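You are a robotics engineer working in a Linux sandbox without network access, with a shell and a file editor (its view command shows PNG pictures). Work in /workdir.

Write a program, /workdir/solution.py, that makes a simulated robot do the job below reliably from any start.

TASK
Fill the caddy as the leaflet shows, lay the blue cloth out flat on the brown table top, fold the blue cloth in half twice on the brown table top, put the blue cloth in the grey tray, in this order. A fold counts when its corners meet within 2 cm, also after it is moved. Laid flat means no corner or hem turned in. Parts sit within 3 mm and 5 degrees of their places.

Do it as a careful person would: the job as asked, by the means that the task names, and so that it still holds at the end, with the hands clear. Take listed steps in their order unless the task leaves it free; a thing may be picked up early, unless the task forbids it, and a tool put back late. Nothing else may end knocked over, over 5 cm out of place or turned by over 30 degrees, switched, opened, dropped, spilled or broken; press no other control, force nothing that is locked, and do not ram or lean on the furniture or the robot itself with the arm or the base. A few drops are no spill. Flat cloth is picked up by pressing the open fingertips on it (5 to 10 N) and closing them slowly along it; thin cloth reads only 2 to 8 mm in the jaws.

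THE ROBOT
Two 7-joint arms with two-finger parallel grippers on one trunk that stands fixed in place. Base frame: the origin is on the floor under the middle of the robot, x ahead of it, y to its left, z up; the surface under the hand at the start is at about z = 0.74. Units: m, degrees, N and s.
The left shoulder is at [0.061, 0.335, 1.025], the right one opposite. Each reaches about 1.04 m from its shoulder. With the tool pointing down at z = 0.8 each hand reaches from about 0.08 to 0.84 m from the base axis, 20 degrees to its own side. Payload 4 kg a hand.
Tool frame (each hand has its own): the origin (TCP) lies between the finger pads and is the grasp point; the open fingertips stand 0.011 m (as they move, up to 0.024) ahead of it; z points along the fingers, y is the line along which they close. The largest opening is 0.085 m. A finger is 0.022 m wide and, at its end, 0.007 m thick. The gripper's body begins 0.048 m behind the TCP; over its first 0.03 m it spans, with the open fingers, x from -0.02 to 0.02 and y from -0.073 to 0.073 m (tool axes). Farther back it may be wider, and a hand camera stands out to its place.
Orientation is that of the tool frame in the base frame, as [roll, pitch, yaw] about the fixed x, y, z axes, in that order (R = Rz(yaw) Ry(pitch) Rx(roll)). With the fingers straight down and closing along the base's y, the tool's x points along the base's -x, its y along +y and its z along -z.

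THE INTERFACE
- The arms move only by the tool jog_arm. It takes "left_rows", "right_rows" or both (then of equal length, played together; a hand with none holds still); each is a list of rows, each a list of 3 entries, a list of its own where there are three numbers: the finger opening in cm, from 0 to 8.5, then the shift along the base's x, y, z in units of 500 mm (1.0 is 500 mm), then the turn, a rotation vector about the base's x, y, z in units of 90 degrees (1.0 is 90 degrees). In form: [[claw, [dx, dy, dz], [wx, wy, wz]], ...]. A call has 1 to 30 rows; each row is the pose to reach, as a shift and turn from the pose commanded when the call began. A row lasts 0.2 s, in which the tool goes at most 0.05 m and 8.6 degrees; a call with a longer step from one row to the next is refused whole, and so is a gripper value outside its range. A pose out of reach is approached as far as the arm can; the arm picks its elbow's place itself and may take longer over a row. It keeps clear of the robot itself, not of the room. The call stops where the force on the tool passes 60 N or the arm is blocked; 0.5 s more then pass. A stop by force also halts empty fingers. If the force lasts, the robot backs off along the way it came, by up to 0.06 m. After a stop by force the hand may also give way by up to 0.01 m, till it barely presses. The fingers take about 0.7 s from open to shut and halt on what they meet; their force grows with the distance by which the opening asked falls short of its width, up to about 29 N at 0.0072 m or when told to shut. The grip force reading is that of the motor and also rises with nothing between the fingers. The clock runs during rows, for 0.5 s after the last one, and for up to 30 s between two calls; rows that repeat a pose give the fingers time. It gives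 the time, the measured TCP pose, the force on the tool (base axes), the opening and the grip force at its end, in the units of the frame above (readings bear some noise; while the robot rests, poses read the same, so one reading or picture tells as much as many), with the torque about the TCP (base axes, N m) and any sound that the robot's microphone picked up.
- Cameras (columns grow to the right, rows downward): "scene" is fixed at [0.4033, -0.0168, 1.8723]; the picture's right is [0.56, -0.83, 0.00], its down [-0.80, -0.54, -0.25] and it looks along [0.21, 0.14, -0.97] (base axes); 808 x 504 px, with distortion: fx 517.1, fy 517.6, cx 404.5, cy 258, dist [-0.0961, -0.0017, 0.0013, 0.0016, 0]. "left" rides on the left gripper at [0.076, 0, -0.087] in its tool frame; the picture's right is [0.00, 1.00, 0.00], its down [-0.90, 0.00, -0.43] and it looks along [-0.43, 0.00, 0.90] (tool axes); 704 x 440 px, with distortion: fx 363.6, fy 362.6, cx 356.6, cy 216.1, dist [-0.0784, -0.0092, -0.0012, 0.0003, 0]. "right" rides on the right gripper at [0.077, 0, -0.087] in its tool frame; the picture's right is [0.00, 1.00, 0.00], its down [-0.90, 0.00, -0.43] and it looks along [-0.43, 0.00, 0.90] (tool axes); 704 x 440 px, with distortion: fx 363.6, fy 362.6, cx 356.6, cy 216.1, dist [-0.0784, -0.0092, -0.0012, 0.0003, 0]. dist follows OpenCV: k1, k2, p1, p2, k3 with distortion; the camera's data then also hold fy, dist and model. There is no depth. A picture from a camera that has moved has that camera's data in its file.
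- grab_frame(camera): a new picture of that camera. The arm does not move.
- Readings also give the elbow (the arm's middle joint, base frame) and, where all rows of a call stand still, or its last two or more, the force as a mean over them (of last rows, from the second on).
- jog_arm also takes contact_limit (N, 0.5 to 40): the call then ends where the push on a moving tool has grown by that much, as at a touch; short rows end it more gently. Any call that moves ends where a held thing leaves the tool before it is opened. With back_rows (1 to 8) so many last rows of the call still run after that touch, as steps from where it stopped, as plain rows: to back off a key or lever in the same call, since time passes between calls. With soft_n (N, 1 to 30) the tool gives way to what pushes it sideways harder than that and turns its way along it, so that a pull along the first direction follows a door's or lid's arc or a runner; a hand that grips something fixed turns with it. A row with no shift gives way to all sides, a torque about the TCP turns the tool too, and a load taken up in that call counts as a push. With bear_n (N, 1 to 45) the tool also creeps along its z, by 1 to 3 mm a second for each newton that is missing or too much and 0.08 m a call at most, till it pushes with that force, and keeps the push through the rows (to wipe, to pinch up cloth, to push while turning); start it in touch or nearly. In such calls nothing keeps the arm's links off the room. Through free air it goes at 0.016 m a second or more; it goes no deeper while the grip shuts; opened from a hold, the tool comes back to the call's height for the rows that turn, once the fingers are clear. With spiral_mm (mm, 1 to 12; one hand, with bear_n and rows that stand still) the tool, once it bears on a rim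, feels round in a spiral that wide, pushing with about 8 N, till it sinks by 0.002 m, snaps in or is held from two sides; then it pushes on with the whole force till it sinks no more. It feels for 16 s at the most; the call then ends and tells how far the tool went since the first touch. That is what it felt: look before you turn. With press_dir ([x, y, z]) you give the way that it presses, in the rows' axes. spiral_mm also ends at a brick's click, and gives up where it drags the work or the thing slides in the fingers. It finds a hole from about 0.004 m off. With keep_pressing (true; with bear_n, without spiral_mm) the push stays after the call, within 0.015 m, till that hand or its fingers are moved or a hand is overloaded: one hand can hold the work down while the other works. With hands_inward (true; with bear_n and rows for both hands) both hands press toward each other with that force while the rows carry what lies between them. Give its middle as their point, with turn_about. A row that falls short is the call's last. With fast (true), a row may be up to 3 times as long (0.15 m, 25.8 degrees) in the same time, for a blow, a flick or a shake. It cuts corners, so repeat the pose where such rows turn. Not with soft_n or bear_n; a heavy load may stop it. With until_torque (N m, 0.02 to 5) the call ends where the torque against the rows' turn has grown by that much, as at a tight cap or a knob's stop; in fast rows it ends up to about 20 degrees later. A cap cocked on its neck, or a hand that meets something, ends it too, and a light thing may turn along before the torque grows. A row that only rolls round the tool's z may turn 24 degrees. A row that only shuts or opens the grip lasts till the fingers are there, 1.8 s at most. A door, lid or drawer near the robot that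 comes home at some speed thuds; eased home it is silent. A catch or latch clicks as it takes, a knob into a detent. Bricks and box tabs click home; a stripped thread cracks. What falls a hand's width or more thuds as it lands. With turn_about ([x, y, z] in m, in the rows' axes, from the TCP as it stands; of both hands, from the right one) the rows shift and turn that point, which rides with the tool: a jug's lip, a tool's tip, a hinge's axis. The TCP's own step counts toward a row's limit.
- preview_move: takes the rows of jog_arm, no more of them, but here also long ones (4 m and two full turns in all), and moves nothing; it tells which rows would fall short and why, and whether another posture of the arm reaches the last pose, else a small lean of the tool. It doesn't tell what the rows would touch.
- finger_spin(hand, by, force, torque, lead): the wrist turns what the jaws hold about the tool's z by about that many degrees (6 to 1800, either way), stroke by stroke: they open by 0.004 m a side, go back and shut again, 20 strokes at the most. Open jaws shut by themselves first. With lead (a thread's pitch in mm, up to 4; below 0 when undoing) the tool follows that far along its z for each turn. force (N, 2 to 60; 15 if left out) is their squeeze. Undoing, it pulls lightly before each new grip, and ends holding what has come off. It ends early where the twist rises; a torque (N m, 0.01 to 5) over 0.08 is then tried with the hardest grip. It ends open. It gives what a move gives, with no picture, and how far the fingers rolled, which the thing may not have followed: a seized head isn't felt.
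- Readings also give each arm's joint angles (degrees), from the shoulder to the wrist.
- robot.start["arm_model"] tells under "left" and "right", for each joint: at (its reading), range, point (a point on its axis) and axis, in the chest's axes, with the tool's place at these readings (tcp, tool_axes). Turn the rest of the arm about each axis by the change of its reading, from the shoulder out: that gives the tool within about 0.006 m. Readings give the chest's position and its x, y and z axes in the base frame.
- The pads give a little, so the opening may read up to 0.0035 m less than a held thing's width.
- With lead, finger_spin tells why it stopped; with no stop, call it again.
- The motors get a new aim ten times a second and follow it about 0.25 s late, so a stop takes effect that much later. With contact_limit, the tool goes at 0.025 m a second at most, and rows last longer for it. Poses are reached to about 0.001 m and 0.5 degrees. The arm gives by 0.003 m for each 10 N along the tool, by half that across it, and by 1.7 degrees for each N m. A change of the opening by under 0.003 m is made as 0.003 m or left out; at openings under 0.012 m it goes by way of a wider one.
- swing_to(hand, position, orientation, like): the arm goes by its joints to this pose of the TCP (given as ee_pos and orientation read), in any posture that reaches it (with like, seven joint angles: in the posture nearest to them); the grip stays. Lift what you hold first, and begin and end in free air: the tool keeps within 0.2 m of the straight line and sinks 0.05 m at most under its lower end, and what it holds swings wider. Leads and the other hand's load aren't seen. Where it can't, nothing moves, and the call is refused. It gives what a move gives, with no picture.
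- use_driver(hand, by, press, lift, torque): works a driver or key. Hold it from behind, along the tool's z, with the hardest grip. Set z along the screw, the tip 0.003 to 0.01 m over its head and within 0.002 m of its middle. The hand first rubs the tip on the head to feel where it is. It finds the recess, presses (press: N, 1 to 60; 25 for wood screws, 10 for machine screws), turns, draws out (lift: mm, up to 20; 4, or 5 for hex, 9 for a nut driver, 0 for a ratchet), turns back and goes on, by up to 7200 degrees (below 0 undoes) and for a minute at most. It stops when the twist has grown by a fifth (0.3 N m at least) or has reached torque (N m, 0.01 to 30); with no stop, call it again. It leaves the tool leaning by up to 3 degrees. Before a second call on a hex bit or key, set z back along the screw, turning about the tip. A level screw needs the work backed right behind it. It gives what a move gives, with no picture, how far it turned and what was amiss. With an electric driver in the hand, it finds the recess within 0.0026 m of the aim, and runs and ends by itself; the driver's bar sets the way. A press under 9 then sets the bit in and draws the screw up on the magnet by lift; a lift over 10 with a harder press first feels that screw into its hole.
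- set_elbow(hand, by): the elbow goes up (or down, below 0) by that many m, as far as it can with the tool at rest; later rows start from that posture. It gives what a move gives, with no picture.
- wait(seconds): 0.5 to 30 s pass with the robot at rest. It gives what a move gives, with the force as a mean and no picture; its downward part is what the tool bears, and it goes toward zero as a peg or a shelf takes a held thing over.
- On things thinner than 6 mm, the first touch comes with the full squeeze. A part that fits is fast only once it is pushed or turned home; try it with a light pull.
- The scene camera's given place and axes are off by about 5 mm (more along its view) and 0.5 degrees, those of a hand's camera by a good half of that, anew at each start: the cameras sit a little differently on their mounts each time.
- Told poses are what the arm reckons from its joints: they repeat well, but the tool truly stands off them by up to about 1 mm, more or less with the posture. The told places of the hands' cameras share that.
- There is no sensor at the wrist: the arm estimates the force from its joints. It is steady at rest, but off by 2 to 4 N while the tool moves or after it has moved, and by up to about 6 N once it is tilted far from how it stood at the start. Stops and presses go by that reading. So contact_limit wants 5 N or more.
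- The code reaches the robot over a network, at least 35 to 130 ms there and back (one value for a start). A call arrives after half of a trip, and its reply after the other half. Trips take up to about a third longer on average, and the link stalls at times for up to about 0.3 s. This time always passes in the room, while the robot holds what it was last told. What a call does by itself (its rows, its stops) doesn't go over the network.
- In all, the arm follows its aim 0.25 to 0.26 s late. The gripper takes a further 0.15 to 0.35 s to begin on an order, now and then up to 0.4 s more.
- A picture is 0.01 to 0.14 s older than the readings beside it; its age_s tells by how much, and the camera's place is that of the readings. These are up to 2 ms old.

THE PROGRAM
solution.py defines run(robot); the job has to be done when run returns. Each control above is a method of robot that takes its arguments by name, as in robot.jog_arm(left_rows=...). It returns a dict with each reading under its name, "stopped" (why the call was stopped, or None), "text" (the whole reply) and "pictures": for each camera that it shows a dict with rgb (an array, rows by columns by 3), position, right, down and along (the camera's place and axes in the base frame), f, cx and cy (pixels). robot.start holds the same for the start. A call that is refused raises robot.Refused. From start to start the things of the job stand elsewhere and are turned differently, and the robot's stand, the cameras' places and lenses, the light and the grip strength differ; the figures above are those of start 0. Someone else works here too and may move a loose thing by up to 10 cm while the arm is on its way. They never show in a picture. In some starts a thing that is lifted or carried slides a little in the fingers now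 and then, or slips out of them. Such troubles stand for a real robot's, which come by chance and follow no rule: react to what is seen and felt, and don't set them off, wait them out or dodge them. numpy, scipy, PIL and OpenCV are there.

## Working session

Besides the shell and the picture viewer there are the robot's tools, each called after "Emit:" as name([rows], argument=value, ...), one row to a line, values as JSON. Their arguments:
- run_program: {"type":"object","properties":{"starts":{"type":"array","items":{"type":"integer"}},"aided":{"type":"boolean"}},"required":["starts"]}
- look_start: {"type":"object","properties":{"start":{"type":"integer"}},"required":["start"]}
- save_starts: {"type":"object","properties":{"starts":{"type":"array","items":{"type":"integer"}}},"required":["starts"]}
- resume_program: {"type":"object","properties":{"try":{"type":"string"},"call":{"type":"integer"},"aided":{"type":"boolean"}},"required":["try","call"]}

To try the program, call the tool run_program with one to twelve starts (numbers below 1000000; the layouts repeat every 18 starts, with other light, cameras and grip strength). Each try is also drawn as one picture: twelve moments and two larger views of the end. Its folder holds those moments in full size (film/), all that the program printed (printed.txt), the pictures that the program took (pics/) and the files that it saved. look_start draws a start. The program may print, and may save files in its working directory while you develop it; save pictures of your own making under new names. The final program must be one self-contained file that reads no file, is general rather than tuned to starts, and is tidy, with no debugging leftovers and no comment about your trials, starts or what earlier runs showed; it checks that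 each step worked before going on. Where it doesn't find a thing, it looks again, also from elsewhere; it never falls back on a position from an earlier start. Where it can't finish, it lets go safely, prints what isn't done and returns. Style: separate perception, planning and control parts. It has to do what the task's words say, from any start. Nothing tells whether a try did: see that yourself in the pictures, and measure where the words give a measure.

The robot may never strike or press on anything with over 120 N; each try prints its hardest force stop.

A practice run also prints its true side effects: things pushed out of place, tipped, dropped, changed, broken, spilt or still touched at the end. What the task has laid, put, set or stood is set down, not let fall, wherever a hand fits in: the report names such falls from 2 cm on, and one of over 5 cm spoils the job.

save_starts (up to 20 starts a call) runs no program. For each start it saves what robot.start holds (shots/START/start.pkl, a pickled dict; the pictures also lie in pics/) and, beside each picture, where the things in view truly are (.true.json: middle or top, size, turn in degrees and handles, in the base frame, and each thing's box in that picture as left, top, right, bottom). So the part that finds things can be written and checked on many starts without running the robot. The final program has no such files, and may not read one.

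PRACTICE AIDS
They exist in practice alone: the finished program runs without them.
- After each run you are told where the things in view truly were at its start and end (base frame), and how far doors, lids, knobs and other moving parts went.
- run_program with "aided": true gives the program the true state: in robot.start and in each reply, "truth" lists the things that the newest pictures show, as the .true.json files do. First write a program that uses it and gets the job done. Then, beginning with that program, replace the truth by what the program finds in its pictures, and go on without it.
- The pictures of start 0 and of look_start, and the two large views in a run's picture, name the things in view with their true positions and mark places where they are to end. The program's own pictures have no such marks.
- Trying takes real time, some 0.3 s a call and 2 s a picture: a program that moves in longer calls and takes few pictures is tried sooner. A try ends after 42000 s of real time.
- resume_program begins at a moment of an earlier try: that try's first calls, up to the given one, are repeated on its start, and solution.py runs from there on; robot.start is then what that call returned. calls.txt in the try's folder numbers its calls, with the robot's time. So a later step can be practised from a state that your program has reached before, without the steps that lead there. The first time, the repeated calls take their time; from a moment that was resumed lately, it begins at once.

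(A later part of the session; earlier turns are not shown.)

View /workdir/tmp/a.png

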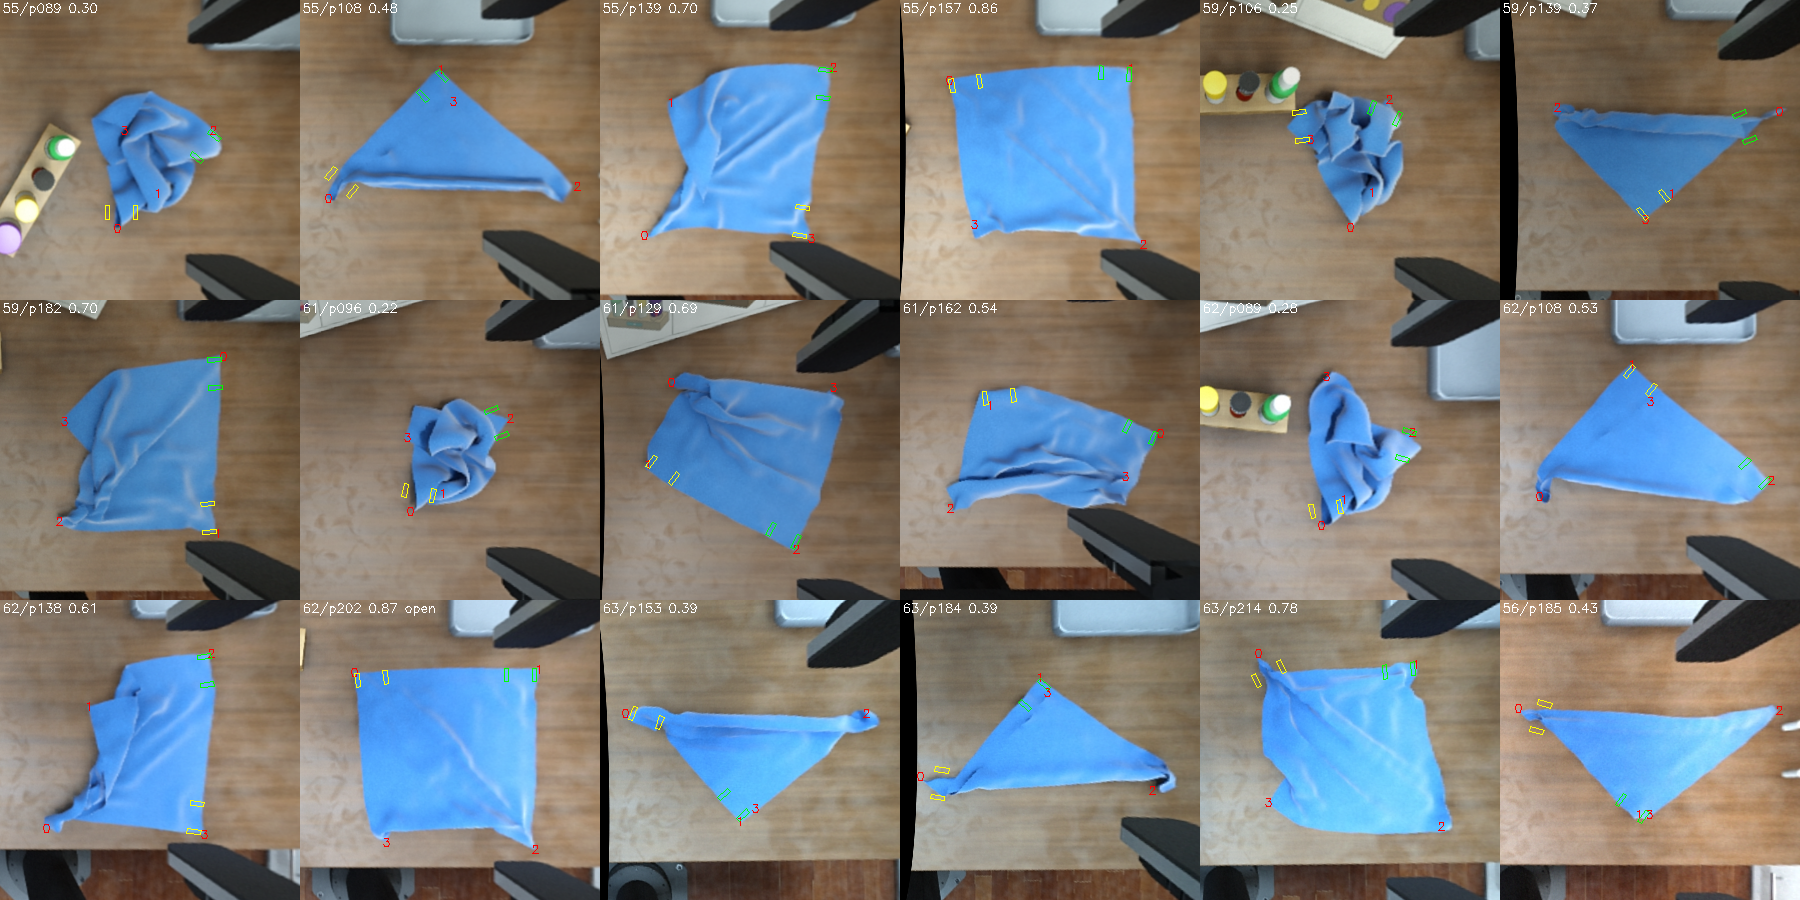

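```bash
cd /workdir; wc -l src/*; cat src/00_head.py src/10_geom.py src/20_view.py
```

```text
   34 src/00_head.py
   95 src/10_geom.py
  237 src/20_view.py
  215 src/22_parts.py
   45 src/24_table.py
  142 src/26_cloth.py
   90 src/40_reach.py
   78 src/42_plan_caddy.py
   75 src/44_plan_table.py
  170 src/46_plan_cloth.py
  147 src/60_control.py
  171 src/80_caddy_job.py
   39 src/82_tray_job.py
  195 src/86_cloth_job.py
   42 src/90_run.py
 1775 total
"""Fill the cleaning caddy, spread the blue cloth, fold it twice and put it in the grey tray.

Parts: geometry, perception (pictures to places), planning (places to poses),
control (poses to motion) and the job that ties them together.
Units are metres, degrees and newtons in the base frame; jaw openings are in cm.
"""
import itertools
import math
from dataclasses import dataclass, field, replace
from functools import cached_property

import cv2
import numpy as np
from scipy import ndimage
from scipy.optimize import least_squares
from scipy.spatial.transform import Rotation

HANDS = ("left", "right")
SIDE = {"left": 1.0, "right": -1.0}
TABLE = 0.74                # height of the table top
TIP = 0.024                 # nearly shut fingertips stand this far ahead of the TCP
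TOUCH = TABLE + TIP         # TCP height at which they meet the table
OPEN = 8.5
SHOULDER = {"left": np.array([0.061, 0.335, 1.025]), "right": np.array([0.061, -0.335, 1.025])}
UPPER_ARM, FOREARM, HAND_LENGTH = 0.421, 0.314, 0.31
WRIST_TURN = 148.0          # how far the last joint is turned either way
CLOTH = 0.292               # the cloth's side
CAMERA_IN_TOOL = np.array([0.076, 0.0, -0.087])


class Trouble(Exception):
    """A step that did not work."""


# ---------------------------------------------------------------- geometry

UP = np.array([0, 0, 1.0])
POINTING_DOWN = Rotation.from_euler("xyz", [180, 0, 180], degrees=True)


def norm(v):
    return float(np.linalg.norm(v))


def unit(v):
    v = np.asarray(v, float)
    return v / max(norm(v), 1e-9)


def direction(angle):
    return np.array([math.cos(math.radians(angle)), math.sin(math.radians(angle))])


def bearing(v):
    return math.degrees(math.atan2(v[1], v[0]))


def leftward(v):
    return np.array([-v[1], v[0]])


def nearest_angle(angle, to, period=360.0):
    return to + (angle - to + period / 2) % period - period / 2


def at(xy, z):
    xy = np.asarray(xy, float)[..., :2]
    return np.concatenate([xy, np.full(xy.shape[:-1] + (1,), z)], -1)


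def ramp(values, low, high):
    """0 at low, 1 at high, and no more or less beyond them."""
    return np.clip((values - low) / (high - low), 0, 1)


@dataclass(frozen=True, eq=False)
class Placed:
    """Something flat and level: its middle and the bearing of its own x."""
    xy: np.ndarray
    yaw: float

    def point(self, local):
        return self.xy + self.way(local)

    def way(self, local):
        return np.asarray(local, float) @ np.array([direction(self.yaw), direction(self.yaw + 90)])

    def local(self, xy):
        return (np.asarray(xy, float) - self.xy) @ np.array([direction(self.yaw), direction(self.yaw + 90)]).T


@dataclass(frozen=True, eq=False)
class Pose:
    """A tool pose. yaw is the way the hand's camera looks, and is not wrapped;
    lean is the way and the angle by which the fingers swing out from straight down."""
    pos: np.ndarray
    yaw: float
    lean: tuple = (0.0, 0.0)

    @property
    def rotation(self):
        swing = Rotation.from_rotvec([self.lean[1], -self.lean[0], 0.0], degrees=True)
        return swing * Rotation.from_euler("z", self.yaw, degrees=True) * POINTING_DOWN

    @property
    def xy(self):
        return self.pos[:2]

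    def at_height(self, z):
        return replace(self, pos=at(self.pos, z))

    def shifted(self, by):
        return replace(self, pos=self.pos + np.pad(np.asarray(by, float), (0, 3 - len(by))))

    def toward(self, other, share):
        lean = np.add(self.lean, share * np.subtract(other.lean, self.lean))
        return Pose(self.pos + share * (other.pos - self.pos), self.yaw + share * (other.yaw - self.yaw), tuple(lean))

    def turn_to(self, other):
        return math.hypot(other.yaw - self.yaw, norm(np.subtract(other.lean, self.lean)))


def pose_of(pos, rotation, yaw_near):
    along = rotation.apply([0, 0, 1.0])
    lean = unit(along[:2]) * math.degrees(math.acos(min(1.0, -along[2])))
    rest = Pose(pos, 0.0, tuple(lean)).rotation.inv() * rotation
    return Pose(np.array(pos, float), nearest_angle(-rest.as_rotvec(degrees=True)[2], yaw_near), tuple(lean))


# ---------------------------------------------------------------- perception: cameras

class View:
    """A picture and its camera. mount corrects the told place: a shift and a turn in the camera's axes."""

    def __init__(self, picture, mount=(0.0,) * 6, opening=OPEN / 100):
        told = np.array([picture["right"], picture["down"], picture["along"]], float)
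        self.origin = np.asarray(picture["position"], float) + np.asarray(mount[:3]) @ told
        self.axes = cv2.Rodrigues(np.asarray(mount[3:], float))[0] @ told
        self.matrix = np.array([[picture["f"], 0, picture["cx"]], [0, picture["fy"], picture["cy"]], [0, 0, 1.0]])
        self.distortion = np.asarray(picture["dist"], float)
        self.picture, self.opening = picture, opening

    @cached_property
    def rgb(self):
        return np.asarray(self.picture["rgb"], np.float32)

    @cached_property
    def gripper(self):
        """The pixels that the hand's own fingers may cover."""
        wide = np.array([(0.3, 0.11), (0.46, 0.11), (0.72, 0.38), (1.1, 0.4), (1.1, 0.7), (0.41, 0.7), (0.28, 0.32)])
        shut = np.array([(-0.01, 0.04), (0.11, 0.04), (0.24, 0.22), (0.85, 0.45), (0.85, 0.7), (-0.01, 0.7), (-0.01, 0.3)])
        finger = shut + (wide - shut) * self.opening / (OPEN / 100)
        mask = np.zeros(self.rgb.shape[:2], np.uint8)
        for side in (-1, 1):
            cv2.fillPoly(mask, [np.int32(finger * [side, 1] * self.matrix[0, 0] + self.matrix[:2, 2])], 1)
        return mask > 0

    @cached_property
    def tones(self):
        """Lightness, redness and yellowness against the brown of the table, which fills most of a picture."""
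        red, green, blue = np.log(cv2.GaussianBlur(self.rgb, (0, 0), 0.8) + 4).transpose(2, 0, 1)
        tones = np.dstack([green, red - green, green - blue])
        brown = (red > green) & (red < green + 0.3) & (green > blue) & ~self.gripper
        return tones - np.median(tones[brown if brown.any() else ~self.gripper], 0)

    def project(self, points):
        local = (np.asarray(points, float) - self.origin) @ self.axes.T
        depth = np.maximum(local[..., 2], 1e-3)
        x, y = local[..., 0] / depth, local[..., 1] / depth
        r2 = x * x + y * y
        k1, k2, p1, p2, k3 = self.distortion
        radial = 1 + r2 * (k1 + r2 * (k2 + r2 * k3))
        u = (x * radial + 2 * p1 * x * y + p2 * (r2 + 2 * x * x)) * self.matrix[0, 0] + self.matrix[0, 2]
        v = (y * radial + 2 * p2 * x * y + p1 * (r2 + 2 * y * y)) * self.matrix[1, 1] + self.matrix[1, 2]
        return np.where((r2 < 2.2)[..., None], np.stack([u, v], -1), -1000.0)

    def rays(self, pixels):
        pixels = np.asarray(pixels, float)
        flat = cv2.undistortPoints(pixels.reshape(-1, 1, 2), self.matrix, self.distortion).reshape(pixels.shape)
        return np.concatenate([flat, np.ones(flat.shape[:-1] + (1,))], -1) @ self.axes

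    def on_level(self, pixels, z):
        rays = self.rays(pixels)
        return self.origin + rays * ((z - self.origin[2]) / rays[..., 2:])

    def shows(self, points, border=3):
        pixels = self.project(points)
        rows, columns = self.picture["rgb"].shape[:2]
        return np.all((pixels > border) & (pixels < [columns - 1 - border, rows - 1 - border]), -1)

    def sample(self, image, points, outside=0.0):
        return read_pixels(image, self.project(points), outside)

    def seen(self, image, points):
        """As sample, with nan where the picture ends or the fingers are in the way."""
        return self.sample(np.where(self.gripper, np.nan, image).astype(np.float32), points, np.nan)


def read_pixels(image, pixels, outside=0.0):
    """The image at these (column, row) places."""
    places = np.asarray(pixels, np.float32)
    table = places.reshape(-1, places.shape[-2], 2)
    values = cv2.remap(image, table[..., 0], table[..., 1], cv2.INTER_LINEAR, borderValue=(outside,) * 4)
    return values.reshape(places.shape[:-1] + image.shape[2:])


class Grid:
    """A level raster whose rows run along x and whose columns run along y."""

    def __init__(self, low, high, pitch):
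        self.low, self.pitch = np.array(low, float), pitch
        self.xy = np.stack(np.meshgrid(*(np.arange(a, b, pitch) for a, b in zip(low, high)), indexing="ij"), -1)
        self.shape = self.xy.shape[:2]

    def level(self, z):
        return np.dstack([self.xy, np.full(self.shape, z)])

    def outline(self, mask):
        """The mask's outer edge, counter-clockwise in steps of one pitch."""
        contour = max(cv2.findContours(mask.astype(np.uint8), cv2.RETR_EXTERNAL, cv2.CHAIN_APPROX_NONE)[0], key=len)
        ring = ndimage.gaussian_filter1d(contour[:, 0, ::-1].astype(float), 1.2, axis=0, mode="wrap")
        if cv2.contourArea(ring.astype(np.float32), oriented=True) < 0:
            ring = ring[::-1]
        ring = np.vstack([ring, ring[:1]])
        length = np.r_[0, np.cumsum(np.linalg.norm(np.diff(ring, axis=0), axis=1))]
        even = np.column_stack([np.interp(np.arange(length[-1]), length, ring[:, k]) for k in (0, 1)])
        return self.low + even * self.pitch


def largest_patch(mask):
    labels, count = ndimage.label(mask)
    return labels == 1 + np.argmax(np.bincount(labels.ravel())[1:]) if count else mask


def edges_near(image, pixels, normals, reach):
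    """Along each normal, where a grey image rises or a colour image changes most steeply, and how steeply."""
    steps = np.arange(-reach - 1, reach + 1.01, 0.25)
    profile = read_pixels(image, pixels[:, None] + steps[None, :, None] * normals[:, None], np.nan)
    slope = np.nan_to_num(ndimage.gaussian_filter1d(profile, 3, axis=1, order=1, mode="nearest")) * 4
    if slope.ndim == 3:
        slope = np.linalg.norm(slope, axis=2)
    best = 4 + np.argmax(slope[:, 4:-4], 1)
    rows = np.arange(len(pixels))
    before, peak, after = (slope[rows, best + k] for k in (-2, 0, 2))
    fine = np.clip(0.25 * (before - after) / np.minimum(before - 2 * peak + after, -1e-9), -0.5, 0.5)
    return pixels + (steps[best] + fine)[:, None] * normals, peak


def fit_edges(views, images, model, start, spread, reaches):
    """Moves a model till its edges lie on those of the views' images, which are nan where something is in the way.
    model(values, view) gives points on its edges and the edges' directions; spread is how far the values
    may be off. Returns the values and the share of the points in sight that found their edge."""
    start, spread = np.asarray(start, float), np.asarray(spread, float)
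    steps, share = np.zeros(len(start)), 0.0
    for reach in reaches:
        matches, sought = [], 0
        for view, image in zip(views, images):
            points, tangents = model(start + steps * spread, view)
            pixels = view.project(points)
            normals = (view.project(points + 0.001 * tangents) - pixels)[:, ::-1] * [1, -1]
            normals /= np.maximum(np.linalg.norm(normals, axis=1, keepdims=True), 1e-9)
            found, steepness = edges_near(image, pixels, normals, reach)
            in_sight = view.shows(points, 6) & ~np.isnan(read_pixels(image, pixels)[:, 0])
            clear = in_sight & (steepness > 0.22)
            matches.append((view, clear, found[clear], normals[clear]))
            sought += in_sight.sum()
        if sum(match[1].sum() for match in matches) < 16:
            return start, 0.0

        def misfit(trial):
            return np.concatenate([np.sum((view.project(model(start + trial * spread, view)[0][clear]) - found) * normals, 1)
                                   for view, clear, found, normals in matches] + [0.5 * trial])

        fit = least_squares(misfit, steps, loss="cauchy", f_scale=max(0.7, reach / 5), max_nfev=12)
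        steps, share = fit.x, np.sum(np.abs(fit.fun[:-len(start)]) < 1.2) / sought
    return start + steps * spread, float(share)


def edge_image(view, hidden=False):
    return np.where((view.gripper | hidden)[..., None], np.float32(np.nan), np.sqrt(view.rgb + 8))


def box_edges(size, count, corner=0.008):
    """Points along a rectangle's sides, short of its corners, and the sides' directions."""
    points, tangents = [], []
    for along in (0, 1):
        for step, side in itertools.product(np.linspace(-1, 1, count[along]), (-1, 1)):
            points.append(np.roll([step * (size[along] / 2 - corner), side * size[1 - along] / 2], along))
            tangents.append(np.roll([1.0, 0.0], along))
    return np.array(points), np.array(tangents)


def fit_flat(views, images, edges, z, guess):
    """A level outline at the height z, fitted from a guess, and how well it fits."""
    def model(values, _):
        placed = Placed(values[:2], values[2])
        return at(placed.point(edges[0]), z), at(placed.way(edges[1]), 0)

    values, share = fit_edges(views, images, model, [*guess.xy, guess.yaw], [0.005, 0.005, 3], (9, 4, 2))
    return Placed(values[:2], float(values[2])), share


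def mean_of(layers):
    """The mean over the first axis of what is not nan, and 0 where all is."""
    return np.nansum(layers, 0) / np.maximum(np.sum(~np.isnan(layers), 0), 1)


def best_match(grid, evidence, pattern, reach, yaws):
    """The score, place and yaw at which a pattern fits a raster of values from -1 to 1 best.
    pattern(x, y) is 1 where they should be high, -1 where low and 0 elsewhere."""
    steps = np.arange(-round(reach / grid.pitch), round(reach / grid.pitch) + 1) * grid.pitch
    around = np.stack(np.meshgrid(steps, steps, indexing="ij"), -1)
    best = (-math.inf, None, None)
    for yaw in yaws:
        kernel = pattern(around @ direction(yaw), around @ direction(yaw + 90))
        kernel = np.where(kernel > 0, 0.5 / np.sum(kernel > 0), kernel * 0.5 / np.sum(kernel < 0))
        score = cv2.filter2D(np.float32(evidence), -1, np.float32(kernel), borderType=cv2.BORDER_CONSTANT)
        cell = np.unravel_index(np.argmax(score), score.shape)
        best = max(best, (float(score[cell]), grid.xy[cell], float(yaw)), key=lambda option: option[0])
    return best


def pad_edges(opening):
    """The straight pieces of a wide open hand's outline as its camera sees them: for each finger,
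    (one end, other end, the way off the pad) in the tool frame. The pads' corners are rounded."""
    edges = []
    for side in (-1, 1):
        y, inward = side * opening / 2, [0, -side, 0]
        edges += [([-0.006, y, 0.0108], [0.005, y, 0.0108], inward),
                  ([-0.0114, y, -0.019], [-0.0114, y, 0.004], inward),
                  ([0.0098, y + side * 0.0008, 0.0084], [0.0098, y + side * 0.0024, 0.0084], [1, 0, 0])]
    return np.array(edges, float)


def find_mount(pictures, pose, opening):
    """How a hand's camera really sits, from its own open fingers. pose belongs to the last picture."""
    light = np.max([np.asarray(p["rgb"], np.float32).mean(2) for p in pictures], 0)
    edges = pad_edges(opening) @ pose.rotation.as_matrix().T
    points = pose.pos + np.linspace(edges[:, 0], edges[:, 1], 10, axis=1)
    told = View(pictures[-1])
    pixels = told.project(points)
    normals = np.array([leftward(unit(edge[-1] - edge[0])) for edge in pixels])
    off_pad = told.project(points[:, 0] + 0.001 * edges[:, 2]) - pixels[:, 0]
    normals = np.repeat(normals * np.sign(np.sum(normals * off_pad, 1))[:, None], 10, 0)
    points, pixels = points.reshape(-1, 3), pixels.reshape(-1, 2)

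    shifts = np.stack(np.meshgrid(np.arange(-36, 37), np.arange(-36, 37)), -1).reshape(-1, 1, 2)
    for finger in (slice(0, 30), slice(30, 60)):
        places, apart = pixels[finger] + shifts, 1.5 * normals[finger]
        contrast = np.log((read_pixels(light, places + apart) + 10) / (read_pixels(light, places - apart, 255) + 10))
        pixels[finger] += shifts[np.argmax(np.minimum(contrast, 0.8).sum(1))]

    mount, spread = np.zeros(6), np.repeat([0.003, 0.003], 3)
    for reach in (3, 2, 1.5):
        found, _ = edges_near(light, pixels, normals, reach)

        def misfit(trial):
            across = np.sum((View(pictures[-1], trial * spread).project(points) - found) * normals, 1)
            return np.concatenate([across / 1.2, trial])

        fit = least_squares(misfit, mount / spread, loss="soft_l1")
        mount = fit.x * spread
        pixels = View(pictures[-1], mount).project(points)
    return mount if np.percentile(np.abs(fit.fun[:-6]), 75) < 1.1 else None
```

```bash
cd /workdir; cat src/26_cloth.py src/46_plan_cloth.py
```

```text
# ---------------------------------------------------------------- perception: the cloth

def blueness(view):
    red, blue = (cv2.GaussianBlur(view.rgb[..., k], (0, 0), 0.7) for k in (0, 2))
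    return (blue - red) / (blue + red + 24)


def cloth_pixels(view):
    """1 on cloth, its grey sheen included."""
    tint = blueness(view)
    blue = (tint > 0.24) & (view.rgb[..., 1] > 1.15 * view.rgb[..., 0])
    blue = ndimage.binary_opening(blue, iterations=1)
    blue = ndimage.binary_dilation(blue, iterations=5, mask=tint > 0.05)
    return ndimage.binary_fill_holes(blue).astype(np.float32)


@dataclass(frozen=True, eq=False)
class Tip:
    """A corner of the cloth's outline, the way into the cloth from it, the angle there, and how much
    of a point is missing from it. It is clean where two straight stretches meet in it."""
    xy: np.ndarray
    inward: np.ndarray
    angle: float
    gap: float = 0.0
    clean: bool = False


class Cloth:
    """The cloth's outline from above, counter-clockwise in steps of a millimetre."""

    def __init__(self, outline, whole):
        self.outline, self.whole = outline, whole
        moments = cv2.moments(outline.astype(np.float32) * 1000)
        self.share = abs(moments["m00"]) / 1e6 / CLOTH ** 2
        self.middle = np.array([moments["m10"], moments["m01"]]) / moments["m00"] / 1000

    def nearest(self, xy):
        return int(np.argmin(np.linalg.norm(self.outline - xy, axis=1)))

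    def edge_near(self, xy):
        return self.outline[self.nearest(xy)]

    def depth(self, xy):
        """How far inside the outline this point lies."""
        return cv2.pointPolygonTest(self.outline.astype(np.float32) * 1000, tuple(1000 * np.asarray(xy)), True) / 1000

    def swerve(self, a, b):
        """How far the outline strays from the straight line between two of its corners."""
        return max(abs(self.depth(xy)) for xy in np.linspace(a, b, 16)[2:-2])

    def wedges(self, span):
        ahead, behind = (np.roll(self.outline, k, 0) - self.outline for k in (-span, span))
        first = np.arctan2(ahead[:, 1], ahead[:, 0])
        angle = (np.arctan2(behind[:, 1], behind[:, 0]) - first) % (2 * np.pi)
        return np.degrees(angle), np.degrees(first + angle / 2)

    def meeting(self, index, start, end):
        """The tip made by the stretches of outline from start to end mm on either side of this place."""
        points, ways, crooked = [], [], 0.0
        for side in (1, -1):
            stretch = self.outline.take(index + side * np.arange(start, end), 0, mode="wrap")
            way, point = cv2.fitLine(np.float32(stretch * 1000), cv2.DIST_HUBER, 1.5, 0.01, 0.001).reshape(2, 2).astype(float)
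            points.append(point / 1000)
            ways.append(way * np.sign(way @ (stretch[-1] - stretch[0])))
            crooked = max(crooked, np.percentile(np.abs((stretch - points[-1]) @ leftward(way)), 90))
        xy = points[0] + ways[0] * np.linalg.lstsq(np.column_stack([ways[0], -ways[1]]), points[1] - points[0], rcond=None)[0][0]
        angle = (bearing(ways[1]) - bearing(ways[0])) % 360
        clean = crooked < 0.0035 and 65 < angle < 115 and norm(xy - self.outline[index]) < 0.025
        return Tip(self.outline[index], direction(bearing(ways[0]) + angle / 2), angle, -self.depth(xy), clean)

    @cached_property
    def tips(self):
        (near, _), (wide, inward) = self.wedges(12), self.wedges(28)
        angle = (near + wide) / 2
        tips = []
        for i in np.flatnonzero((angle == ndimage.minimum_filter1d(angle, 31, mode="wrap")) & (angle < 148)):
            tip = self.meeting(i, 20, 75)
            tips.append(tip if tip.clean and self.share > 0.32 else Tip(self.outline[i], direction(inward[i]), angle[i]))
        return tips

    @cached_property
    def corners(self):
        """The four corners of a cloth that lies about square, counter-clockwise."""
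        turn = cv2.minAreaRect(self.outline.astype(np.float32) * 1000)[2] % 90
        return [self.meeting(int(np.argmax(self.outline @ direction(turn + 45 + 90 * k))), 14, 60) for k in range(4)]

    @cached_property
    def sides(self):
        """The corners' places in pairs, one pair for each side."""
        return [(self.corners[k].xy, self.corners[(k + 1) % 4].xy) for k in range(4)]

    @cached_property
    def lengths(self):
        return np.array([norm(b - a) for a, b in self.sides])

    @cached_property
    def diagonals(self):
        return np.array([norm(self.corners[k].xy - self.corners[k + 2].xy) for k in (0, 1)])

    def side_toward(self, angle):
        """The ends of the side that faces this way."""
        return max(self.sides, key=lambda side: unit(sum(side) / 2 - self.middle) @ direction(angle))


def lies_open(cloth):
    """Whether the outline is about the whole square, wrinkles and crumpled corners aside."""
    return cloth.share > 0.85 and cloth.lengths.min() > CLOTH - 0.04 and all(abs(c.angle - 90) < 30 for c in cloth.corners)


def lies_flat(cloth):
    """Whether the outline is the whole square, with no corner or hem turned in."""
    return (cloth.share > 0.915 and cloth.lengths.min() > CLOTH - 0.016 and all(c.gap < 0.009 for c in cloth.corners)
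            and max(cloth.swerve(*side) for side in cloth.sides) < 0.014)


def find_heap(views, grid):
    """The middle of the broadest blue patch, or None if none is broad enough to be the cloth."""
    blue = mean_of(np.array([view.seen(cloth_pixels(view), grid.level(TABLE + 0.01)) for view in views])) > 0.6
    breadth = ndimage.distance_transform_edt(blue) * grid.pitch
    labels, _ = ndimage.label(blue)
    return grid.xy[labels == labels.ravel()[np.argmax(breadth)]].mean(0) if breadth.max() > 0.034 else None


def find_cloth(views, near, reach=0.27):
    """The cloth round this place, as far as all views agree on it at some height."""
    grid = Grid(np.subtract(near, reach), np.add(near, reach), 0.001)
    images = [cloth_pixels(view) for view in views]
    covered = np.zeros(grid.shape, bool)
    for z in TABLE + np.array([0.002, 0.007, 0.012, 0.018, 0.025, 0.033]):
        seen = np.array([view.seen(image, grid.level(z)) for view, image in zip(views, images)])
        if z < TABLE + 0.005:
            unseen = np.isnan(seen).all(0)
            covered |= (seen >= 0.5).any(0) & ~(seen < 0.5).any(0)
        else:
            covered |= ((seen >= 0.5).sum(0) >= 2) & ~(seen < 0.5).any(0)
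    covered = largest_patch(covered)
    if covered.sum() * grid.pitch ** 2 < 0.004:
        return None
    whole = not (ndimage.binary_dilation(covered, iterations=3) & ~ndimage.binary_erosion(~unseen)).any()
    return Cloth(grid.outline(covered), whole)


# ---------------------------------------------------------------- planning: the cloth

FULL_DROP, HALF_DROP = CLOTH - 0.02, CLOTH / 2 - 0.02    # how far cloth hangs below the fingertips


@dataclass(frozen=True, eq=False)
class Hold:
    """How the hands take the cloth and lay it down. pinches are their poses when they take it, from this opening
    and with this push, sliding toward each other by slack and along by drift. When they lay it, they have these yaws,
    line is the bearing from the right hand to the left, and way is the bearing in which they draw it."""
    pinches: dict
    yaws: dict
    line: float
    way: float
    jaws: float = 3.8
    push: float = 8.0
    slack: float = 0.0
    drift: tuple = (0.0, 0.0)

    def poses(self, middle, width, z):
        return {h: turned_pose(h, at(middle + SIDE[h] * width / 2 * direction(self.line), z), yaw) for h, yaw in self.yaws.items()}


def point_pinch(tip):
    """The spot and the bearing of a ridge along a tip's middle, far enough in for both fingers to stand on cloth."""
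    inset = np.clip(0.026 / math.tan(math.radians(min(tip.angle, 90) / 2)) - 0.011, 0.019, 0.034)
    return tip.xy + inset * tip.inward, bearing(tip.inward)


def hem_pinch(cloth, tip, toward):
    """The spot and the bearing of a ridge square to the hem that leads from a tip toward another, or None if none does."""
    way = unit(toward - tip.xy)
    first, second = (cloth.edge_near(tip.xy + along * way) for along in (0.012, 0.06))
    if tip.angle < 64 or norm(second - tip.xy - 0.06 * way) > 0.02 or way @ tip.inward < 0.3:
        return None
    hem = unit(second - first)
    across = leftward(hem) * np.sign(leftward(way) @ tip.inward)
    along = 0.026 + 0.011 / math.tan(math.radians(min(tip.angle, 90)))
    return cloth.edge_near(tip.xy + along * hem) + 0.011 * across, bearing(across)


def tip_cost(tip, let_go, missed):
    """Low for a tip that is likely a true corner. What was let go of last is less so than what hung from it."""
    cost = max(0.0, tip.angle - 105) / 40 + (0.0 if tip.clean else max(0.1, (tip.angle - 50) / 60)) + max(0.0, tip.gap - 0.012) * 50
    cost += 0.3 * any(norm(tip.xy - xy) < 0.07 for xy in let_go)
    return cost + 0.5 * sum(norm(tip.xy - xy) < 0.05 for xy in missed)


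def corner_holds(tips, cloth, posts):
    """The ways to take these two tips, one in each hand, each with its cost."""
    for (left, right), flips in itertools.product(itertools.permutations(tips), itertools.product((0, 180), repeat=2)):
        line = nearest_angle(bearing(left.xy - right.xy), 90)
        if abs(line - 90) > 115:
            continue
        outward = 1.0 if ((left.xy + right.xy) / 2 - cloth.middle) @ direction(line - 90) > 0 else -1.0
        pinches, yaws, cost = {}, {}, abs(line - 90) / 180
        for hand, tip, other, flip in zip(HANDS, (left, right), (right, left), flips):
            by_hem = hem_pinch(cloth, tip, other.xy) if cloth.share > 0.32 else None
            spot, ridge = by_hem or point_pinch(tip)
            pinches[hand] = tool_pose(hand, at(spot, TOUCH), ridge + flip)
            carried = pinches[hand].yaw + 90 - line
            yaws[hand] = nearest_angle(bearing([-outward, 0 if by_hem else -SIDE[hand]]) + flip, carried)
            laid = turned_pose(hand, [0.48 + 0.13 * outward, SIDE[hand] * 0.12 - 0.12, TOUCH], yaws[hand])
            askew = abs(nearest_angle(pinches[hand].yaw - ridge - flip, 0)) + abs(laid.yaw - yaws[hand])
            cost += askew / 30 + ((yaws[hand] - carried) / 100) ** 2 + norm(pinches[hand].lean) / 12 + flip / 1800
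        if gap_between_hands(*pinches.values()) > 0.03 and all(gap_to_posts(p, 4, posts) > 0.006 for p in pinches.values()):
            yield cost, Hold(pinches, yaws, 90.0, 90 - 90 * outward, slack=0.016)


def plan_spreading(cloth, posts, let_go, missed):
    """The hold most likely to have two neighbouring corners, or None."""
    options = []
    for a, b in itertools.combinations(cloth.tips, 2):
        apart = norm(a.xy - b.xy)
        if 0.12 < apart < 1.5 * CLOTH:
            cost = 4 * abs(CLOTH - apart) + 0.8 * (apart > CLOTH + 0.03) + min(0.4, 10 * cloth.swerve(a.xy, b.xy))
            cost += tip_cost(a, let_go, missed) + tip_cost(b, let_go, missed)
            options += [(cost + 0.3 * effort, hold) for effort, hold in corner_holds((a, b), cloth, posts)]
    return min(options, key=lambda option: option[0], default=(0, None))[1]


def plan_trailing(cloth, posts, let_go, missed):
    """The right hand alone on one tip, to draw the cloth out along the table. None if no tip can be taken."""
    options = []
    for tip, flip in itertools.product(cloth.tips, (0, 180)):
        spot, ridge = point_pinch(tip)
        pinch = tool_pose("right", at(spot, TOUCH), ridge + flip)
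        askew = abs(nearest_angle(pinch.yaw - ridge - flip, 0))
        if gap_to_posts(pinch, 4, posts) > 0.006:
            cost = tip_cost(tip, let_go, missed) + askew / 60 + norm(pinch.lean) / 30
            options.append((cost, Hold({"right": pinch}, {"right": -90.0 - flip}, 0.0, 90.0)))
    return min(options, key=lambda option: option[0], default=(0, None))[1]


def fingertip_pose(hand, xy, way, posts):
    """Shut fingers on this spot, set to push this way, with the camera on the side that suits better."""
    poses = [tool_pose(hand, at(xy, TOUCH), bearing(way) + turn) for turn in (90, -90)]
    return max(poses, key=lambda pose: min(gap_to_posts(pose, 0, posts), 0.03) - abs(pose.yaw - free_yaw(hand, xy)) / 10000)


def plan_pull(cloth, diagonal, by, posts):
    """Fingertips set inside the two ends of a diagonal, and their slides outward."""
    ends = sorted((cloth.corners[diagonal].xy, cloth.corners[diagonal + 2].xy), key=lambda xy: -xy[1])
    out = {h: SIDE[h] * unit(ends[0] - ends[1]) for h in HANDS}
    return {h: fingertip_pose(h, xy - 0.04 * out[h], out[h], posts) for h, xy in zip(HANDS, ends)}, {h: by * out[h] for h in HANDS}


def plan_first_fold(cloth, aside):
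    """The hands take the middles of two opposite hems, and turn to lay the fold along x."""
    left, right = (cloth.edge_near(sum(cloth.side_toward(angle)) / 2) for angle in (80, 260))
    along = unit(left - right)
    pinches = {h: tool_pose(h, at(xy - SIDE[h] * 0.013 * along + aside * leftward(along), TOUCH), bearing(along) - 180)
               for h, xy in zip(HANDS, (left, right))}
    return Hold(pinches, {h: -180.0 for h in HANDS}, 0.0, 90.0)


def plan_second_fold(cloth, aside):
    """The right hand takes both hems halfway between their corners, and the left hand the first fold square across from it."""
    a, b = cloth.side_toward(-90)
    along = leftward(unit(b - a))
    middle = (a + b) / 2 + aside * leftward(along)
    spots = {"left": cloth.edge_near(middle + CLOTH / 2 * along) - 0.019 * along, "right": cloth.edge_near(middle) + 0.009 * along}
    pinches = {h: tool_pose(h, at(middle + ((xy - middle) @ along) * along, TOUCH), bearing(-SIDE[h] * along)) for h, xy in spots.items()}
    return Hold(pinches, {"left": -90.0, "right": -270.0}, 90.0, 0.0, jaws=5.0, push=10.0, slack=0.002)


def leftmost_clear(y, xs, posts):
    """The largest y, up to this one, at which the left hand clears the posts with its camera on its left."""
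    return next((trial for trial in np.arange(y, y - 0.1, -0.005)
                 if all(gap_to_posts(tool_pose("left", [x, trial, TOUCH], -90), 5, posts) > 0.012 for x in xs)), y - 0.1)


def plan_carrying(cloth, tray):
    """The right hand's pinch round the middle of the last fold, to lay the cloth square in the tray."""
    a, b = cloth.side_toward(0)
    out, yaw = -leftward(unit(b - a)), nearest_angle(tray.yaw, 0, 90)
    pinch = tool_pose("right", at(cloth.edge_near((a + b) / 2) - 0.005 * out, TOUCH), bearing(out) - 90)
    return Hold({"right": pinch}, {"right": yaw - 90}, 0.0, yaw, push=6.0, drift=-0.019 * out)


def carrying_path(hold, start, middle, width, z):
    """From the hands' poses straight up, then across and round with the cloth hanging between them."""
    span = start.get("left", start["right"]).xy - start["right"].xy
    first_middle, first_line = start["right"].xy + span / 2, nearest_angle(bearing(span), hold.line)
    end = hold.poses(middle, width, z)
    path = {h: [] for h in start}
    for share, height in ((0, 0.5), (0.02, 0.9), (0.2, 1), (0.4, 1), (0.6, 1), (0.8, 1), (1, 1)):
        centre = first_middle + share * (middle - first_middle)
        half = (norm(span) + min(1, 5 * share) * (width - norm(span))) / 2
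        for h in start:
            xy = centre + SIDE[h] * half * direction(first_line + share * (hold.line - first_line))
            path[h].append(turned_pose(h, at(xy, TOUCH + height * (z - TOUCH)), start[h].yaw + share * (end[h].yaw - start[h].yaw)))
    return path


def laying_stations(hold, end, drop, floor=0.0):
    """The (middle, z) down and along which a cloth that hangs so far trails out flat behind the hands."""
    return [(end - back * direction(hold.way), TOUCH + floor + z) for back, z in
            ((drop + 0.07, drop + 0.02), (drop + 0.045, drop - 0.005), (drop - 0.005, drop - 0.04), (0.045, 0.017), (0, 0.004))]


def paths_through(hold, stations, width):
    poses = [hold.poses(middle, width, z) for middle, z in stations]
    return {h: [p[h] for p in poses] for h in hold.yaws}


def cloth_view_poses(xy):
    return {h: tool_pose(h, at([xy[0], xy[1] + SIDE[h] * 0.13], 1.06), -90 * SIDE[h]) for h in HANDS}
```

```bash
cd /workdir; cat src/86_cloth_job.py src/90_run.py
```

```text
# ---------------------------------------------------------------- the job: the cloth

class ClothHands:
    """The single moves with the cloth: looking at it, pinching it up, laying it and letting it go."""

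    def __init__(self, arms, eyes, area, whereabouts):
        self.arms, self.eyes, self.area = arms, eyes, area
        self.whereabouts = np.asarray(whereabouts, float)

    def look(self):
        cloth = None
        for _ in range(4):
            self.arms.travel(cloth_view_poses(self.whereabouts), OPEN, over=0.9)
            cloth = find_cloth([self.eyes.look(h) for h in HANDS], self.whereabouts)
            self.whereabouts = cloth.middle if cloth else self.eyes.search("cloth", lambda seen: find_heap(seen, TABLE_GRID))
            if cloth and cloth.whole:
                break
        if cloth is None:
            raise Trouble("the cloth is not to be seen")
        return cloth

    def held(self):
        return [h for h in HANDS if self.arms.jaws[h] == 0 and self.arms.opening(h) > 0.0011]

    def span(self):
        return self.arms.pose("left").xy - self.arms.pose("right").xy

    def come_down(self, poses, jaws):
        self.arms.travel(RESTING | {h: p.at_height(0.81) for h, p in poses.items()}, jaws, over=0.89)
        self.arms.follow({h: [p.at_height(TOUCH + 0.004)] for h, p in poses.items()}, step=0.015)

    def slide(self, poses, slides):
        """Presses the shut fingertips on the cloth and draws it along."""
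        self.come_down(poses, 0.0)
        self.arms.bear(slides, np.zeros(6), 4.0)
        self.arms.rise(poses, 0.03)

    def take(self, hold):
        """Presses the open fingertips on the cloth and closes them along it. Returns the hands that have it."""
        self.come_down(hold.pinches, hold.jaws)
        slides = {h: hold.drift - SIDE[h] * hold.slack * unit(self.span()) for h in hold.pinches}
        self.arms.bear(slides, np.linspace(hold.jaws, 0, round(hold.jaws) + 1), hold.push)
        self.arms.rise(hold.pinches, 0.014)
        return self.held()

    def smooth_out(self, slides, jaws=4.0):
        """Sets the pinches down and draws them flat by opening the fingers on them."""
        self.arms.follow({h: [self.arms.pose(h).at_height(TOUCH + 0.004)] for h in slides}, step=0.012)
        self.arms.bear(slides, np.linspace(0, jaws, 4), 5.0)
        self.arms.rise(slides, 0.05)

    def undo(self, hold):
        self.smooth_out({h: SIDE[h] * hold.slack * unit(self.span()) - hold.drift for h in hold.pinches}, hold.jaws)

    def release(self, hands, jaws=1.8):
        self.arms.set_jaws(hands, jaws)
        self.arms.rise(hands, 0.05)

    def lift(self, hold, middle, width, z):
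        self.arms.go(carrying_path(hold, {h: self.arms.pose(h) for h in hold.pinches}, middle, width, z))

    def stretch(self, most=0.43):
        """Draws the hands apart till the cloth between them is taut. Returns their spacing, eased."""
        room = (most - norm(self.span())) / 2 * unit(self.span())
        goals = {h: self.arms.pose(h).shifted(SIDE[h] * room) for h in HANDS}
        self.arms.follow({h: [turned_pose(h, goal.pos, goal.yaw)] for h, goal in goals.items()}, step=0.003, contact_limit=5)
        if len(self.held()) < 2:
            raise Trouble("it slipped out of the fingers")
        return norm(self.span()) - 0.006

    def lay(self, hold, end, width, drop, floor=0.0):
        stations = laying_stations(hold, end, drop, floor)
        self.arms.go(paths_through(hold, stations[:1], width), step=0.03)
        self.arms.go(paths_through(hold, stations[1:], width), step=0.025)
        self.whereabouts = end - direction(hold.way) * drop / 2

    def set_down(self):
        """After a mishap: lays what is still held toward the middle of the work area."""
        holding = self.held()
        for hand in set(HANDS) - set(holding):
            self.arms.follow({hand: [self.arms.pose(hand).at_height(max(0.9, self.arms.pose(hand).pos[2])), RESTING[hand]]})
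        if holding:
            here = np.mean([self.arms.pose(h).xy for h in holding], 0)
            self.whereabouts = self.area.middle(CLOTH)
            shift = self.whereabouts - here + 0.07 * unit(self.whereabouts - here)
            self.arms.follow({h: [turned_pose(h, at(self.arms.pose(h).xy + shift, TOUCH + 0.012), self.arms.pose(h).yaw)]
                              for h in holding}, step=0.025)
            self.release(holding, 4.0)


class Spreading:
    """Brings the cloth from any state to lying flat and square."""

    PASSES = 9

    def __init__(self, hands, posts):
        self.hands, self.area, self.posts = hands, hands.area, posts
        self.let_go, self.missed, self.poor = [], [], 0

    def lay_flat(self):
        for _ in range(self.PASSES):
            cloth = self.hands.look()
            try:
                if lies_open(cloth):
                    cloth = self.square_up(cloth)
                    if lies_flat(cloth):
                        return cloth
                self.hang_anew(cloth)
            except Trouble as trouble:
                print(f"cloth: {trouble}; looking again")
                self.hands.set_down()
        raise Trouble("the cloth does not come to lie flat")

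    def square_up(self, cloth):
        """Draws the wrinkles out along both diagonals, then pulls on the shorter one till they are equal."""
        cloth = self.pull(cloth, np.argmax(cloth.diagonals), 0.01)
        for count in range(5):
            excess = np.ptp(cloth.diagonals)
            if not lies_open(cloth) or (count and excess < 0.005):
                break
            cloth = self.pull(cloth, np.argmin(cloth.diagonals), 0.004 + excess / 2.7)
        return cloth

    def pull(self, cloth, diagonal, by):
        self.hands.slide(*plan_pull(cloth, diagonal, min(by, 0.028), self.posts))
        return self.hands.look()

    def hang_anew(self, cloth):
        self.poor = self.poor + 1 if cloth.share < 0.5 else 0
        hold = plan_spreading(cloth, self.posts, self.let_go, self.missed) if self.poor % 5 < 4 else None
        hold = hold or plan_trailing(cloth, self.posts, self.let_go, self.missed)
        if hold is None:
            raise Trouble("no corner of it can be taken")
        got = self.hands.take(hold)
        if len(got) < len(hold.pinches):
            self.missed += [pinch.xy for h, pinch in hold.pinches.items() if h not in got]
            self.poor = max(0, self.poor - 1)
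            self.hands.undo(hold)
            return
        (self.hang_and_lay if len(got) == 2 else self.draw_out)(hold)
        self.let_go, self.missed = [self.hands.arms.pose(h).xy for h in got], []

    def hang_and_lay(self, hold):
        width = max(0.185, norm(self.hands.span()) - 0.006)
        self.hands.lift(hold, self.area.middle(CLOTH + 0.05), width, TOUCH + FULL_DROP + 0.02)
        width, way = self.hands.stretch(), direction(hold.way)
        drop, ahead = (FULL_DROP, 0.13) if width < CLOTH - 0.015 else (0.19, 0.04)
        self.hands.lay(hold, self.area.middle(width + 0.07) + ahead * way, width, drop)
        self.hands.undo(hold)

    def draw_out(self, hold):
        end, drop = np.array([self.area.middle(CLOTH)[0], self.area.left - 0.075]), 0.36
        middle, z = laying_stations(hold, end, drop)[0]
        self.hands.lift(hold, middle, 0.0, z)
        self.hands.lay(hold, end, 0.0, drop)
        self.hands.smooth_out({"right": 0.015 * direction(hold.way)})


class Folding:
    """Folds the flat cloth by lifting it along its middle and laying it down doubled, and puts it in the tray."""

    def __init__(self, hands, tray, posts):
        self.hands, self.arms, self.area, self.tray, self.posts = hands, hands.arms, hands.area, tray, posts

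    def lay_doubled(self, hold, end, floor=0.0):
        width = norm(self.hands.span()) if len(hold.pinches) == 2 else 0.0
        middle, z = laying_stations(hold, end, HALF_DROP, floor)[0]
        self.hands.lift(hold, middle, width, z)
        self.hands.lay(hold, end, width, HALF_DROP, floor)
        self.hands.release(hold.pinches)
        return self.hands.look()

    def take(self, plan, cloth):
        for aside in (0, 0.004, -0.004, 0):
            hold = plan(cloth, aside)
            if len(self.hands.take(hold)) == len(hold.pinches) and max(self.arms.opening(h) for h in hold.pinches) < 0.007:
                return hold
            self.hands.undo(hold)
            cloth = self.hands.look()
        raise Trouble("it can't be pinched up")

    def first(self, cloth):
        x = self.area.middle(CLOTH)[0]
        y = leftmost_clear(min(self.area.left - 0.05, 0.03), [x], self.posts)
        return self.lay_doubled(self.take(plan_first_fold, cloth), np.array([x, y]))

    def second(self, cloth):
        x = max(self.area.near + 0.185, 0.535)
        y = leftmost_clear(min(self.area.left - 0.03, self.tray.home.xy[1] + 0.3, 0.14), np.linspace(x - 0.06, x, 3), self.posts)
        return self.lay_doubled(self.take(plan_second_fold, cloth), np.array([x, y - 0.057]))

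    def into_tray(self, cloth):
        self.tray.slide_to(toward_home(self.tray.place, self.tray.home, cloth))
        hold = self.take(lambda seen, _: plan_carrying(seen, self.tray.place), self.hands.look())
        return self.lay_doubled(hold, self.tray.place.xy + (CLOTH / 4 - 0.02) * direction(hold.way), 0.004)
# ---------------------------------------------------------------- the job

def clear_table(arms, eyes, caddy):
    """Looks the table over and slides the tray out of the way. Returns the tray and the hands for the cloth."""
    views = eyes.survey()
    tray = TrayWork(arms, eyes, views)
    heap = eyes.search("cloth", lambda seen: find_heap(seen, TABLE_GRID), views=views)
    bare = bare_table(views, TABLE_GRID)
    taken = obstacles(bare, TABLE_GRID, caddy, tray.place, find_cloth(views, heap))
    area = plan_work_area(taken, TABLE_GRID, near_edge(bare, TABLE_GRID))
    tray.slide_to(plan_parking(taken, TABLE_GRID, area, tray.place))
    return tray, ClothHands(arms, eyes, area, heap)


def do_job(arms, eyes, to_do):
    """Works through the steps, and strikes each off the list once it is seen to be done."""
    caddy = CaddyWork(arms, eyes)
    views = eyes.survey()
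    arms.travel({"right": RESTING["right"]})
    caddy.fill(views)
    to_do.pop(0)
    tray, hands = clear_table(arms, eyes, caddy.caddy)
    posts = caddy.posts() + caddy_posts(caddy.caddy)
    cloth = Spreading(hands, posts).lay_flat()
    to_do.pop(0)
    folding = Folding(hands, tray, posts)
    cloth = folding.second(folding.first(cloth))
    to_do.pop(0)
    folding.into_tray(cloth)
    tray.slide_to(tray.home)
    to_do.pop(0)


def run(robot):
    arms = Arms(robot)
    to_do = ["fill the caddy", "lay the cloth flat", "fold it twice", "put it in the tray"]
    try:
        do_job(arms, Eyes(arms), to_do)
    except (Trouble, robot.Refused) as trouble:
        print(f"not done: {', '.join(to_do)} ({trouble})")
        arms.let_go()
    arms.follow({h: [within_reach(h, arms.pose(h).at_height(1.0))] for h in HANDS})
```

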